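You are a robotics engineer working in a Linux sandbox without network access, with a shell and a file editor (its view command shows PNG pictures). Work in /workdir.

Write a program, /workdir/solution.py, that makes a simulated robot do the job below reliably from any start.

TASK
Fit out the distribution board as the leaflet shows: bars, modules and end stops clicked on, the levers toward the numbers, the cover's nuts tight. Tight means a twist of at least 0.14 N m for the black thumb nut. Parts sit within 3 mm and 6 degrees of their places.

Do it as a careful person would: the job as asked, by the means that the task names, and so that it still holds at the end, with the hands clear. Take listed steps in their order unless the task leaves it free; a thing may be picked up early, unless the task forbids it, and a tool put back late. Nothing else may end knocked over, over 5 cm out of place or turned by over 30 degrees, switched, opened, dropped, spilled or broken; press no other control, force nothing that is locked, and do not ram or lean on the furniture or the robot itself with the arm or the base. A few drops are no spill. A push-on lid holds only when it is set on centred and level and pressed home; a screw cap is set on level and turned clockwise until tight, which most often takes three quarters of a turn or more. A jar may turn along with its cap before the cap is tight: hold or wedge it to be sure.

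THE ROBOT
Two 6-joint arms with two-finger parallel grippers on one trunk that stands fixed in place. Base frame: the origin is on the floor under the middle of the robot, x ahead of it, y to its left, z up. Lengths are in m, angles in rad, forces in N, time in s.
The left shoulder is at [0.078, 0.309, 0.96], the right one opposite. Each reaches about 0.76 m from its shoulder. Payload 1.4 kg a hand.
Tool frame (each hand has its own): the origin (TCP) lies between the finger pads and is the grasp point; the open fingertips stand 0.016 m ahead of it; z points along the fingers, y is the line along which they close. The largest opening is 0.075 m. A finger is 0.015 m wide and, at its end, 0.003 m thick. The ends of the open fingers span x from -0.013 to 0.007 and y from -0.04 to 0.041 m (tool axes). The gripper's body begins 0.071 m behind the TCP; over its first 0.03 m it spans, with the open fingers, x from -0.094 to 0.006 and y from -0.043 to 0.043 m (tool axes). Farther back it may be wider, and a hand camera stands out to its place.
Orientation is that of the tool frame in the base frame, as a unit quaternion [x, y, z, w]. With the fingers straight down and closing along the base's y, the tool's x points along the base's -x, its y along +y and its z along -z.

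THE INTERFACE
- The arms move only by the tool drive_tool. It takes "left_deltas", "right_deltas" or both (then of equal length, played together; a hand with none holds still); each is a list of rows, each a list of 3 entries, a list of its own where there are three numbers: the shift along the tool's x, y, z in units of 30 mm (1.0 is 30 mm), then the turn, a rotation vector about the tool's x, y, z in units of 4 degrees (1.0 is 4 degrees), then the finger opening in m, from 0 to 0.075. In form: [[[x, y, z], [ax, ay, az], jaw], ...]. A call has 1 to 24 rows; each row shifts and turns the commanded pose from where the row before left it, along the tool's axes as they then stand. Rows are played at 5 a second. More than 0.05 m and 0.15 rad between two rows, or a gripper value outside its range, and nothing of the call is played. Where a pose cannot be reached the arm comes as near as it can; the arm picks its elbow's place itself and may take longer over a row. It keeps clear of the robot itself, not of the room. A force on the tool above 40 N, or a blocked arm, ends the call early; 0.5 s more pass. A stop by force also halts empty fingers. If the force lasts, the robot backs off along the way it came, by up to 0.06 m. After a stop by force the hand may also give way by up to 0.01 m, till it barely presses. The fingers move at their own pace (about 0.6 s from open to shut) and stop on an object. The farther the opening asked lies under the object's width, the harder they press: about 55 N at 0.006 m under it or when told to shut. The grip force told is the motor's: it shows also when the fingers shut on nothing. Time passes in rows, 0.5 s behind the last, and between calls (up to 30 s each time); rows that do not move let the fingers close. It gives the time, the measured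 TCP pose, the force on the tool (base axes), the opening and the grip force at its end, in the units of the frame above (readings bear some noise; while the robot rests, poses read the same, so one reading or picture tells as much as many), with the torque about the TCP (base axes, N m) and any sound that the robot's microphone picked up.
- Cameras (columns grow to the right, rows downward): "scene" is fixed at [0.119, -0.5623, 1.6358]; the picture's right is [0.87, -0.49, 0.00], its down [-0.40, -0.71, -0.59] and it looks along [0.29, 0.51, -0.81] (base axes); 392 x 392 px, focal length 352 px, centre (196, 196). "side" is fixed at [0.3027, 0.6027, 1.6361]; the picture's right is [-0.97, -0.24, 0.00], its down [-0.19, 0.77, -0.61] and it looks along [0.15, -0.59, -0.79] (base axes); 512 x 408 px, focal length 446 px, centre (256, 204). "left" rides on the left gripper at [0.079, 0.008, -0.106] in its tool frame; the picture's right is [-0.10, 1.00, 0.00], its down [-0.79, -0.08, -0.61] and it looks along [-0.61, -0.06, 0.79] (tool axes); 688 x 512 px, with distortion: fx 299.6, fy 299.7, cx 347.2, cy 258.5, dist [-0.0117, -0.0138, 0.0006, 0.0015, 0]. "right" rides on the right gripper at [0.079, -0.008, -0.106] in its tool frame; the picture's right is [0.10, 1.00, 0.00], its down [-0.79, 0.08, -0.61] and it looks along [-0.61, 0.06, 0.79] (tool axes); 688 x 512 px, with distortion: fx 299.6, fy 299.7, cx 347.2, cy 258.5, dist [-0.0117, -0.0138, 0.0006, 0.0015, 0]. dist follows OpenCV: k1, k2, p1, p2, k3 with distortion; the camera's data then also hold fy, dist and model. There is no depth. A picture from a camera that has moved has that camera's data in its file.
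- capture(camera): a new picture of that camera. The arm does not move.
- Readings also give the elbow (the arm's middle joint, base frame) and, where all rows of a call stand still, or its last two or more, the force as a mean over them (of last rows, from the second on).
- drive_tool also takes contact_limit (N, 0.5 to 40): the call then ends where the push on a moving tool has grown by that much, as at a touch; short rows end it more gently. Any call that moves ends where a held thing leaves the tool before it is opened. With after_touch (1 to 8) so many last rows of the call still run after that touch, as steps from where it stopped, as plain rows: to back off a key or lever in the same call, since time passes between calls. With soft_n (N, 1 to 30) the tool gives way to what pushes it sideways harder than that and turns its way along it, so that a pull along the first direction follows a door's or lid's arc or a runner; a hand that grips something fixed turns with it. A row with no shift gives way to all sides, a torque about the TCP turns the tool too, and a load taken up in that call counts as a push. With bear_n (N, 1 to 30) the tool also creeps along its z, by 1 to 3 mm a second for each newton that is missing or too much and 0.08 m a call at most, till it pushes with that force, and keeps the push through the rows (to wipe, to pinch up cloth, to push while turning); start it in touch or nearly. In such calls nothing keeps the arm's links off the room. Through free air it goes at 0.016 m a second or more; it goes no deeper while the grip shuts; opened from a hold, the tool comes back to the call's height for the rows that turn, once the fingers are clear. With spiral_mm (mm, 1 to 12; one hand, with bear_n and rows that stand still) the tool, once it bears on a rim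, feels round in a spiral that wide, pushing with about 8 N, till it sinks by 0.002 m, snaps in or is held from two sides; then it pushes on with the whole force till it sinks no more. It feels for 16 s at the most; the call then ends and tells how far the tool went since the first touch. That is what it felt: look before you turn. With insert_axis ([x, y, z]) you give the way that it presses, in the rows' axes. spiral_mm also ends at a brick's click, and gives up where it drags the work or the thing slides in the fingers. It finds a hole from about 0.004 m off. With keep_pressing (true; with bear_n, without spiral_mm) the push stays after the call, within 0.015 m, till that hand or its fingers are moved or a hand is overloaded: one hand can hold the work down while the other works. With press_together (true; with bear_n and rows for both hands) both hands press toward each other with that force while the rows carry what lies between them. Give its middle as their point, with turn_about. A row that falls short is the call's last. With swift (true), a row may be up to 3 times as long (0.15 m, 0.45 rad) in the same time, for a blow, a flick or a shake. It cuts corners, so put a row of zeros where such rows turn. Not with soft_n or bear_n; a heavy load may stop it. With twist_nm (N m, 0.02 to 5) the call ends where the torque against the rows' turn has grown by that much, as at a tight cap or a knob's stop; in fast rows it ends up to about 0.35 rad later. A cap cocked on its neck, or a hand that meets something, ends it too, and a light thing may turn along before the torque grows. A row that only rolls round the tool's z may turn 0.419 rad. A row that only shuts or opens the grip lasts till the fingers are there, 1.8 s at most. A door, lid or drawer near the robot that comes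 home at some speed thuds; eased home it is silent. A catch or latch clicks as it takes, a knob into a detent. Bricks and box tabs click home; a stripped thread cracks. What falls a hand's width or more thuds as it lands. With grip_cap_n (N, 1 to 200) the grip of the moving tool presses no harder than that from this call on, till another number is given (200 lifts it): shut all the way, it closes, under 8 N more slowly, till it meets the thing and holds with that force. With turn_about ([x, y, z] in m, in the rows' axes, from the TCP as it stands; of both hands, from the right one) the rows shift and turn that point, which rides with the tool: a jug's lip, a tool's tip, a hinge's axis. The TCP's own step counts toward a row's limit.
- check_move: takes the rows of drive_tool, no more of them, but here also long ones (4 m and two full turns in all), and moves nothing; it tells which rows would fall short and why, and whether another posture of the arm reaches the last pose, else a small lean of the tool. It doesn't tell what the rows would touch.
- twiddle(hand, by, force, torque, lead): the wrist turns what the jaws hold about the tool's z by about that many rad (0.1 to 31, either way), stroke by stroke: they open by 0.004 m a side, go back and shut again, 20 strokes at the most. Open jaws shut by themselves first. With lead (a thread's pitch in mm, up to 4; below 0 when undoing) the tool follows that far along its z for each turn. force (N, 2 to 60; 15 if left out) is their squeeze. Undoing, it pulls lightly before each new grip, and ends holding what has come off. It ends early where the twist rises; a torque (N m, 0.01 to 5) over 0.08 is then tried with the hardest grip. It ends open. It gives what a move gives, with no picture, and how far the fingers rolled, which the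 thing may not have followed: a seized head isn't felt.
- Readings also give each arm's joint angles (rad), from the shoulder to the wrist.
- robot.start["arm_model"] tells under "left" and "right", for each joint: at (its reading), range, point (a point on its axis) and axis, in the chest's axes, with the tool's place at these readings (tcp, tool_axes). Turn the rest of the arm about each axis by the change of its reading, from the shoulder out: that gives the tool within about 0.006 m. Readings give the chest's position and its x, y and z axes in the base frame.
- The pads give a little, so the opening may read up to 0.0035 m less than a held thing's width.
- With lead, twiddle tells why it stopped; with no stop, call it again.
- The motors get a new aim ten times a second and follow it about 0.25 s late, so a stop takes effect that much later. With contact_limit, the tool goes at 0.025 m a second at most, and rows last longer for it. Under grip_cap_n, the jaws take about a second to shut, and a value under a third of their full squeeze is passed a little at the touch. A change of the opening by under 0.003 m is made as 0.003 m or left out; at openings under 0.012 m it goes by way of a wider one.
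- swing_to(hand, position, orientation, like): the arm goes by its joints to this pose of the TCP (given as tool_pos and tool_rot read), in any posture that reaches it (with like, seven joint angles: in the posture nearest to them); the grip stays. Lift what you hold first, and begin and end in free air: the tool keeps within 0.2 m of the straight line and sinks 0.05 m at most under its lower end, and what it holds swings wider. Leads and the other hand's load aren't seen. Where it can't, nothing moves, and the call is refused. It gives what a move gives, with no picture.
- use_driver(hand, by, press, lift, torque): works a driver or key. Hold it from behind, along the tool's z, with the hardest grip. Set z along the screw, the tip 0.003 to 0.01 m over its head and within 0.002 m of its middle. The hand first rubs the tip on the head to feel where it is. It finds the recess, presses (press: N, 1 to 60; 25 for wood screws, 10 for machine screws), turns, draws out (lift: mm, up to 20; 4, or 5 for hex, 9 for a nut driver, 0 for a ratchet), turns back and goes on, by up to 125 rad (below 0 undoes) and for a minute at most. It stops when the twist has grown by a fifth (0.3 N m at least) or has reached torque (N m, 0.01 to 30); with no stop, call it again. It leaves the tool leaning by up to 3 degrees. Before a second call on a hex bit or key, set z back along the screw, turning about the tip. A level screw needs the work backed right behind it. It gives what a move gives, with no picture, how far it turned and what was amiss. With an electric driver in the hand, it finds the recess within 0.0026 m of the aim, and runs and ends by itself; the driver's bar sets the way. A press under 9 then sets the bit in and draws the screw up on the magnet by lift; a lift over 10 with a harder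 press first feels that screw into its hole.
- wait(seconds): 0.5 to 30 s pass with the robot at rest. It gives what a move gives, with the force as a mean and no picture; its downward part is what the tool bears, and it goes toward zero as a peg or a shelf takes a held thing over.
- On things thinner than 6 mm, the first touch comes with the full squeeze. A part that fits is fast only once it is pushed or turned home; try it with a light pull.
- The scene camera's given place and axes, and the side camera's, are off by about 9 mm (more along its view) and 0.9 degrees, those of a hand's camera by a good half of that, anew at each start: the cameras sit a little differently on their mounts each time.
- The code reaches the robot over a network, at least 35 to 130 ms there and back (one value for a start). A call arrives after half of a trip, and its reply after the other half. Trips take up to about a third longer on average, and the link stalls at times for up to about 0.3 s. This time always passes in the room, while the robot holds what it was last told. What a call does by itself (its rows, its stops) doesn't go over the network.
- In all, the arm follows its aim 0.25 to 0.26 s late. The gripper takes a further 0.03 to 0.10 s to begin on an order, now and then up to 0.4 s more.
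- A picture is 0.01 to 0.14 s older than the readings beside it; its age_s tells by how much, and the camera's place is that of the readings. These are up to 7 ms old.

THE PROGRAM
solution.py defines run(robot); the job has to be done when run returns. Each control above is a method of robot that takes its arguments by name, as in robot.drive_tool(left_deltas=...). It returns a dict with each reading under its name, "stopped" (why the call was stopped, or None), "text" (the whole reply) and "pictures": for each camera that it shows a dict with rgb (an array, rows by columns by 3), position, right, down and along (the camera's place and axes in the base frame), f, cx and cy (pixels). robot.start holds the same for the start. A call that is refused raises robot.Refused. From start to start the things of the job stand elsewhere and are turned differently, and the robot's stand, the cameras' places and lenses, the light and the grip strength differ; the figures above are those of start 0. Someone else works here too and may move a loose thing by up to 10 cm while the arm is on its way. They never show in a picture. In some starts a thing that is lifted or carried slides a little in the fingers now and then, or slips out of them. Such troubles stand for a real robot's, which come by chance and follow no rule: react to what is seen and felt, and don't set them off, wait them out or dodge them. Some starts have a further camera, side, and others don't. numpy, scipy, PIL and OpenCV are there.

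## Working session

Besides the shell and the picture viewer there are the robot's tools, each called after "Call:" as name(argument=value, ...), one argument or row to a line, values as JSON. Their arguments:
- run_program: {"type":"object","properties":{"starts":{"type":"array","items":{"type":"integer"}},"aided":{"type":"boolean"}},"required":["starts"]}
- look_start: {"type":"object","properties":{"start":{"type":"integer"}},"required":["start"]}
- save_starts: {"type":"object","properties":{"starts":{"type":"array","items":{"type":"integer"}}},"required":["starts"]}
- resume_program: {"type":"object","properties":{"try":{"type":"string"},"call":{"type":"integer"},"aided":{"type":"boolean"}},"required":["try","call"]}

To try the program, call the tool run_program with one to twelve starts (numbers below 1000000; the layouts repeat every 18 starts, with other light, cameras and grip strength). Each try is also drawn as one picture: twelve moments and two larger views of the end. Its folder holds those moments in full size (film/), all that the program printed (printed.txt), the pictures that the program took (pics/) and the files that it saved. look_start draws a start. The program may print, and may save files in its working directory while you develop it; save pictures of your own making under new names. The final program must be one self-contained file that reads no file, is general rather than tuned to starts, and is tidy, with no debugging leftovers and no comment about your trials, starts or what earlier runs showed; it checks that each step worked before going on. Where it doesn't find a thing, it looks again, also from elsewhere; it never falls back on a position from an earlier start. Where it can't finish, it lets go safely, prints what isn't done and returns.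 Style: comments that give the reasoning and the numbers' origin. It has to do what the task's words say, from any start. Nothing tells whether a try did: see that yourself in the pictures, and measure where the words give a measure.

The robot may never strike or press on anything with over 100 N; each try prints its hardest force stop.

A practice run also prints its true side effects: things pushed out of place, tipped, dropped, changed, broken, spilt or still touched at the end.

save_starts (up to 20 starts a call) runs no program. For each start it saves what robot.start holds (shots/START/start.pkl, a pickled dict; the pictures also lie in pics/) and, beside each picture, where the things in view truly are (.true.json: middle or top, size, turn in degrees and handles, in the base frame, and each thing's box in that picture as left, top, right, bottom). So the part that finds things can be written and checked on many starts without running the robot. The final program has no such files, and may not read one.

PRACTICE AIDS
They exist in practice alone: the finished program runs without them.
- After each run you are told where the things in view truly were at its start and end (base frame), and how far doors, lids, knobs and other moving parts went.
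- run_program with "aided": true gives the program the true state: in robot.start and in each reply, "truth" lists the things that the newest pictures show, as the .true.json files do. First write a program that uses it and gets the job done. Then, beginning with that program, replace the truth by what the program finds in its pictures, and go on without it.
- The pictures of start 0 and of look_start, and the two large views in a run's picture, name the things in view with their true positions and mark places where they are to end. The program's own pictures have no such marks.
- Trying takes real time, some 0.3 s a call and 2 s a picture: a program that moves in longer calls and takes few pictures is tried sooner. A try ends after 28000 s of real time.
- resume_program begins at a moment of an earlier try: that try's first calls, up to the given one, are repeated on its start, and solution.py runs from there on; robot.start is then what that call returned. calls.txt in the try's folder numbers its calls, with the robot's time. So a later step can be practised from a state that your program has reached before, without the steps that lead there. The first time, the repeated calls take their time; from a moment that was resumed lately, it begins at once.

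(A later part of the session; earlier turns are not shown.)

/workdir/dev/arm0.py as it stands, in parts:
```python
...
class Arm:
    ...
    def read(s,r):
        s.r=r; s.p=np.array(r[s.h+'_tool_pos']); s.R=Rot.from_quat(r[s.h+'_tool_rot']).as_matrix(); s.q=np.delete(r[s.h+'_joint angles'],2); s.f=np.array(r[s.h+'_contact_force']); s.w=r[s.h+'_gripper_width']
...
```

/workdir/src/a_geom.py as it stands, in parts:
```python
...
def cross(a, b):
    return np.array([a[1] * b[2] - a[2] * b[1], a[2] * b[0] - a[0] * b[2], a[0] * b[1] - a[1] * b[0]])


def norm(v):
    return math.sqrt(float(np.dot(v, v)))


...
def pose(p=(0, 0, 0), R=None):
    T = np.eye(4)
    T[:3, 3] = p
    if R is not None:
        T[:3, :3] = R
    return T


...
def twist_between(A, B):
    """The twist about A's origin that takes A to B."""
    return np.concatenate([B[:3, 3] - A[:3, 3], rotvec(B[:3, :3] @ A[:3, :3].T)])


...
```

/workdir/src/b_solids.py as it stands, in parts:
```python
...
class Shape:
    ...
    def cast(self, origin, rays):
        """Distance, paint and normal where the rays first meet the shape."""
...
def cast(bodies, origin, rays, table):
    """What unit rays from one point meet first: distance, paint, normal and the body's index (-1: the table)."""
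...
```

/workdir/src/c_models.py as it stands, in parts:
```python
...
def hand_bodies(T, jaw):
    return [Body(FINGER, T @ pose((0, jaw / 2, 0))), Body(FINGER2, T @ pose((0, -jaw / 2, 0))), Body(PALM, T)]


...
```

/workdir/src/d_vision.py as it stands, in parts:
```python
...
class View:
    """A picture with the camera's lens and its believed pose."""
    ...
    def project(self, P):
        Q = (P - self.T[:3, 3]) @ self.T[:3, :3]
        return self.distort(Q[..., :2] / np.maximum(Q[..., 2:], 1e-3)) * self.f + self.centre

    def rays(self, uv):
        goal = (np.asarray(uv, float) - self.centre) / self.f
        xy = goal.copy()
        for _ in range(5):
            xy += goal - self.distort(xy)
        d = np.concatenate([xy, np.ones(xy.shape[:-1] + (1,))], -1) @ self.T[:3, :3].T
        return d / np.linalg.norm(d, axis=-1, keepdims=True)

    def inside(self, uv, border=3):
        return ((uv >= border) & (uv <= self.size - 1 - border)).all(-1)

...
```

```bash
cd /workdir; cat > src/e_kinematics.py <<'E'


# ---------------------------------------------------------------------------
# The arm's geometry, as robot.start["arm_model"] gives it. The functions work
# on stacks of poses too. `side` is 1 for the left arm and -1 for the right.
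# ---------------------------------------------------------------------------
UPPER_ARM, FOREARM, FOREARM_BEND = 0.264, math.hypot(0.245, 0.06), math.atan2(0.06, 0.245)
SHOULDER_OFFSET, WRIST_DROP = 0.02, 0.074
WRIST = np.array([-0.044, 0, -0.1663])  # where the last two axes cross, in the tool frame
DOWN = np.diag([-1.0, 1, -1])  # the tool pointing straight down
LOWEST = np.array([-2.583, -1.536, 0.035, -1.536, 0.035, -2.059])
HIGHEST = np.array([3.019, 2.059, 3.054, 1.536, 3.107, 2.059])
TABLE_Z = 0.74
TABLE = pose((0, 0, TABLE_Z))


def shoulder(side):
    return np.array([0.06, 0.3 * side, 0.96])


def turns(axis, angles):
    """A stack of rotations about the x (0), y (1) or z (2) axis."""
    c, s = np.cos(angles), np.sin(angles)
    R = np.zeros(np.shape(angles) + (3, 3))
    i, j = (axis + 1) % 3, (axis + 2) % 3
    R[..., axis, axis], R[..., i, i], R[..., j, j], R[..., j, i], R[..., i, j] = 1, c, c, s, -s
    return R


def poses(p, R):
    T = np.zeros(np.broadcast_shapes(np.shape(p)[:-1], np.shape(R)[:-2]) + (4, 4))
    T[..., :3, :3], T[..., :3, 3], T[..., 3, 3] = R, p, 1
    return T


def chain(side, q):
    """The tool's pose, and a point on each joint's axis with that axis."""
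    q = np.asarray(q, float)
    R1 = turns(2, -side * q[..., 0])
    R2 = R1 @ turns(1, q[..., 1])
    R3 = R2 @ turns(1, q[..., 2] - math.pi / 2)
    R4 = R3 @ turns(1, q[..., 3] - math.pi / 2)
    R5 = R4 @ turns(0, side * (q[..., 4] - math.pi / 2))
    R6 = R5 @ turns(2, side * q[..., 5]) @ DOWN
    p2 = shoulder(side) + SHOULDER_OFFSET * R1[..., 0]
    p3 = p2 + UPPER_ARM * R2[..., 2]
    p4 = p3 + R3 @ np.array([0.245, 0, 0.06])
    p5 = p4 - WRIST_DROP * R4[..., 2]
    points = np.stack([p2 - SHOULDER_OFFSET * R1[..., 0], p2, p3, p4, p5, p5], -2)
    axes = np.stack([-side * R1[..., 2], R1[..., 1], R1[..., 1], R1[..., 1], side * R4[..., 0], side * R5[..., 2]], -2)
    return poses(p5 - R6 @ WRIST, R6), points, axes


def forward(side, q):
    return chain(side, q)[0]


def jacobian(side, q):
    """Twist of the tool, about the TCP, per radian of each joint."""
    T, points, axes = chain(side, q)
    return np.vstack([np.cross(axes, T[:3, 3] - points).T, axes.T])


def inverse(side, T):
    """Joint angles for the poses, and the room left: radians to the nearest limit or to a straight elbow."""
    R = T[..., :3, :3]
    w = T[..., :3, 3] + R @ WRIST - shoulder(side)
    swing = np.arctan2(w[..., 1], w[..., 0])
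    M = turns(2, -swing) @ R @ DOWN
    pitch = np.arctan2(M[..., 0, 2], M[..., 2, 2])
    out = np.hypot(w[..., 0], w[..., 1]) - SHOULDER_OFFSET + WRIST_DROP * np.sin(pitch)
    up = w[..., 2] + WRIST_DROP * np.cos(pitch)
    cosine = (out ** 2 + up ** 2 - UPPER_ARM ** 2 - FOREARM ** 2) / (2 * UPPER_ARM * FOREARM)
    bend = np.arccos(np.clip(cosine, -1, 1))
    q2 = np.arctan2(out, up) - np.arctan2(FOREARM * np.sin(bend), UPPER_ARM + FOREARM * np.cos(bend))
    q3 = bend + FOREARM_BEND
    q = np.stack([-side * swing, q2, q3, pitch + math.pi - q2 - q3,
                  math.pi / 2 + side * np.arcsin(np.clip(-M[..., 1, 2], -1, 1)),
                  side * np.arctan2(M[..., 1, 0], M[..., 1, 1])], -1)
    room = np.minimum(np.minimum(q - LOWEST, HIGHEST - q).min(-1), 3 * (1 - cosine))
    return q, room
E
cat > tmp/t.py <<'E'
exec(open('dev/dv.py').read())
sys.path.insert(0,'dev'); import kin
rng=np.random.default_rng(0)
for s,h in((1,'left'),(-1,'right')):
    q=np.array([.3,.5,1.2,.4,1.2,.7])+rng.uniform(-.2,.2,(5,6)); T=forward(s,q); print(np.abs(T[0]-pose(*kin.fk(h,q[0]))).max(),np.abs(inverse(s,T)[0]-q).max(),np.abs(jacobian(s,q[0])@np.ones(6)-twist_between(T[0],forward(s,q[0]+1e-6))/1e-6).max())
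# survey poses
M=pose((0.0795,0.0079,-0.106),rot(np.array([-0.4962,-0.5464,1.6009])))
pic=pickle.load(open('shots/0/start.pkl','rb'))['pictures']['left']
v=View(pic,M); uv=np.stack(np.meshgrid(np.arange(0,688,8),np.arange(0,512,8)),-1)
free=cast(hand_bodies(np.eye(4),0.012),M[:3,3],v.rays(uv.reshape(-1,2)),pose((0,0,-5)))[3].reshape(uv.shape[:2])<0
free[50:]&=(np.abs(uv[50:,:,0]-344)>230)
gx,gy=np.meshgrid(np.arange(.28,.80,.03),np.arange(-.14,.52,.03)); P=np.c_[gx.ravel(),gy.ravel(),np.full(gx.size,.76)]
imp=np.where(P[:,1]<0,0.4,1)
N=300000; q=np.c_[rng.uniform(-.6,.9,N),rng.uniform(-.6,1.1,N),rng.uniform(.6,2.4,N),rng.uniform(0,1.42,N),rng.uniform(.9,2.3,N),rng.uniform(-1.95,1.95,N)]
T=forward(1,q); C=T@M; ok=(T[:,2,3]>.90)&(C[:,2,3]>.95)&(C[:,2,3]<1.15)&(T[:,0,3]<.70)&(T[:,1,3]>.08)&(C[:,1,3]>.07)&(C[:,2,2]<-.7); q,C,T=q[ok][:12000],C[ok][:12000],T[ok][:12000]; print(len(q))
Q=[]
for c in C:
    v.T=c; u=v.project(P); d=P-c[:3,3]; r=np.linalg.norm(d,axis=1); ins=v.inside(u,25)&(d@c[:3,2]>0.05); ij=np.clip((u/8).astype(int),0,[85,63])
    Q.append(ins*free[ij[:,1],ij[:,0]]*np.clip(-d[:,2]/r/0.8,0,1)**2*np.clip(0.3/r,0,1))
Q=np.array(Q,'f4')
def val(S,extra):
    A=np.sort(np.concatenate([np.broadcast_to(Q[S][None],(len(extra),len(S),len(P))),extra[:,None]],1),1); return (np.sqrt(A[:,-1])+0.7*np.sqrt(A[:,-2]))@imp/imp.sum()
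for n in(3,4):
  S=list(rng.integers(len(Q),size=n))
  for it in range(4):
    for k in range(n):
        rest=S[:k]+S[k+1:]; sc=np.concatenate([val(rest,Q[i:i+2000]) for i in range(0,len(Q),2000)]); S[k]=int(sc.argmax())
  print(n,sc.max())
  for k in S: print(np.round(q[k],2).tolist(),T[k,:3,3],C[k,:3,3],C[k,:3,2])
  A=np.sort(Q[S],0); print((A[-1].reshape(gx.shape).T[::-2,::-1]*9.9).astype(int)); print((A[-2].reshape(gx.shape).T[::-2,::-1]*9.9).astype(int))
E
python tmp/t.py
```

```text
0.0 1.9984014443252818e-15 2.8819073859542854e-06
0.0 1.9984014443252818e-15 3.1300884726359612e-06
12000
3 1.3018570305572617
[0.55, 0.41, 1.66, 0.84, 2.26, -1.88] [0.4922 0.1959 0.9699] [0.4877 0.186  1.1022] [ 0.0252  0.065  -0.9976]
[-0.22, 0.22, 1.96, 0.67, 0.92, 1.86] [0.4572 0.252  0.9585] [0.4337 0.249  1.0891] [ 0.1717  0.0335 -0.9846]
[0.06, 0.34, 1.5, 1.37, 1.42, 0.03] [0.3588 0.2551 0.9682] [0.2872 0.2807 1.0769] [ 0.5501 -0.1916 -0.8128]
[[2 3 3 3 3 4 4 4 5 5 5 5 5 5 5 5 4 4 0 0 1 1 1]
 [3 3 4 4 4 5 6 6 6 7 7 7 7 7 6 6 6 5 5 4 1 1 1]
 [4 4 5 5 6 6 7 7 7 7 7 7 7 7 7 7 7 6 6 5 5 4 1]
 [4 5 6 7 7 7 7 7 7 8 8 8 8 8 7 7 7 7 7 6 5 5 4]
 [4 5 6 6 7 7 7 8 8 8 8 8 8 8 8 8 7 7 7 7 6 5 5]
 [5 5 6 7 7 7 7 8 8 8 7 8 8 8 8 7 7 7 4 3 3 2 5]
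 [6 6 7 7 8 8 8 8 8 8 8 8 8 8 8 7 7 7 6 4 3 3 2]
 [4 7 7 8 8 8 8 9 9 9 8 8 8 8 8 7 7 7 6 4 4 3 3]
 [4 7 8 8 8 8 9 9 9 9 9 8 8 8 8 7 7 6 5 5 4 3 3]]
[[1 0 0 0 0 0 0 0 4 4 4 4 4 4 3 3 0 0 0 0 0 0 0]
 [2 2 2 2 2 5 5 5 5 5 5 5 5 5 4 4 0 0 0 1 0 0 0]
 [2 2 3 5 6 6 7 7 7 7 7 7 7 6 6 5 5 0 2 2 2 1 0]
 [3 5 5 6 7 7 7 7 7 7 7 7 7 7 7 7 6 3 2 2 2 2 1]
 [4 4 5 5 5 6 6 8 8 8 8 8 8 8 7 7 7 6 3 3 2 2 2]
 [4 5 6 7 7 7 7 7 7 8 0 8 7 6 6 5 5 4 0 0 0 0 2]
 [4 5 6 7 7 7 7 8 8 8 8 8 8 8 7 6 6 5 4 0 0 0 0]
 [0 5 5 6 7 7 7 7 7 8 8 8 8 8 7 7 6 6 5 0 0 0 0]
 [0 4 5 5 6 6 7 8 8 8 8 8 8 8 7 7 7 6 5 4 0 0 0]]
4 1.4259957854615317
[0.18, 0.58, 1.33, 1.1, 2.0, -1.75] [0.5234 0.3287 0.9514] [0.532  0.3529 1.0817] [-0.0687 -0.1934 -0.9787]
[0.13, 0.72, 1.19, 1.26, 0.9, 1.82] [0.4909 0.1073 0.9568] [0.5064 0.1093 1.0886] [-0.118 -0.003 -0.993]
[-0.31, 0.68, 1.44, 0.73, 0.97, 1.93] [0.5718 0.3273 0.9148] [0.5547 0.318  1.0461] [ 0.1216  0.0796 -0.9894]
[0.06, 0.34, 1.5, 1.37, 1.42, 0.03] [0.3588 0.2551 0.9682] [0.2872 0.2807 1.0769] [ 0.5501 -0.1916 -0.8128]
[[5 5 6 6 6 7 7 7 7 7 6 6 6 6 6 6 5 5 5 5 4 4 3]
 [6 7 7 8 8 8 8 8 8 8 8 8 7 7 7 7 7 7 6 6 5 5 2]
 [7 8 8 9 9 9 9 9 9 9 9 8 8 8 8 8 7 7 7 7 7 6 5]
 [3 8 8 8 8 8 8 9 9 9 9 9 8 8 8 8 8 8 8 7 7 7 6]
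 [8 8 8 8 9 9 9 9 9 9 9 9 9 8 8 8 8 8 8 8 7 7 7]
 [8 8 8 8 9 9 9 9 9 9 9 9 8 8 7 8 8 8 8 8 7 7 7]
 [7 8 8 8 8 9 9 9 9 9 9 8 8 7 7 8 8 8 8 7 7 7 6]
 [7 7 7 8 8 8 8 9 9 9 8 8 8 8 8 8 8 8 7 7 7 6 6]
 [6 7 8 8 8 8 9 9 9 9 9 8 8 8 8 7 7 7 7 7 6 5 5]]
[[1 0 0 0 6 6 6 6 6 6 5 5 5 4 4 3 3 3 2 2 2 2 1]
 [2 2 2 7 7 7 7 7 7 7 7 7 7 5 5 4 4 3 3 2 2 2 1]
 [2 2 8 8 8 8 8 8 8 8 7 7 8 6 5 5 4 0 2 2 2 1 1]
 [0 3 4 4 4 4 4 8 8 8 8 8 8 8 6 5 3 3 2 2 2 2 1]
 [4 4 5 5 9 6 6 6 0 0 0 0 0 8 8 4 4 3 3 3 2 2 2]
 [5 5 6 7 7 7 7 7 7 8 8 8 7 6 6 6 5 4 4 3 3 2 2]
 [6 6 7 7 8 8 8 8 8 8 8 8 8 7 6 6 6 5 4 4 3 3 2]
 [0 7 7 8 8 8 8 8 8 8 8 7 0 8 7 7 6 6 5 4 4 3 3]
 [0 6 7 7 7 7 7 7 7 7 7 7 7 7 7 7 7 6 5 4 4 3 3]]
```

```bash
cd /workdir; cat > solution.py <<'E'
exec(open('/workdir/dev/dv.py').read())
SURVEY=[[0.06,0.34,1.5,1.37,1.42,0.03],[0.18,0.58,1.33,1.1,2.0,-1.75],[0.55,0.41,1.66,0.84,2.26,-1.88],[0.65,0.5,1.45,1.15,1.65,0.6],[0.13,0.72,1.19,1.26,0.9,1.82],[-0.31,0.68,1.44,0.73,0.97,1.93]]
def run(robot):
    sys.stdout=open('log.txt','w',buffering=1); t0=time.time()
    out=[]; H={'left':1,'right':-1}
    def swing(h,q):
        T=forward(H[h],q); return robot.swing_to(hand=h,position=T[:3,3].tolist(),orientation=Rotation.from_matrix(T[:3,:3]).as_quat().tolist(),like=np.insert(q,2,0).tolist())
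    def jaw(w): return robot.drive_tool(left_deltas=[[[0,0,0],[0,0,0],w]]*4,right_deltas=[[[0,0,0],[0,0,0],w]]*4)
    def snap(h,r,tag):
        pic=robot.capture(camera=h)['pictures'][h]; pic=dict(pic); pic['png']=cv2.imencode('.png',pic.pop('rgb'))[1]
        out.append(dict(h=h,tag=tag,pic=pic,p=r[h+'_tool_pos'],rot=r[h+'_tool_rot'],q=np.delete(r[h+'_joint angles'],2),w=r[h+'_gripper_width']))
    for k,q in enumerate(SURVEY):
        for h in H: r=swing(h,np.array(q))
        if k==0:
            for w in (0.075,0.04):
                r=jaw(w)
                for h in H: snap(h,r,'jaw')
            r=jaw(0.012)
        else: r=robot.wait(seconds=0.5)
        for h in H: snap(h,r,'survey')
    pickle.dump(out,open('log.pkl','wb')); print(time.time()-t0,t0)
E
```

```text
(no output)
```

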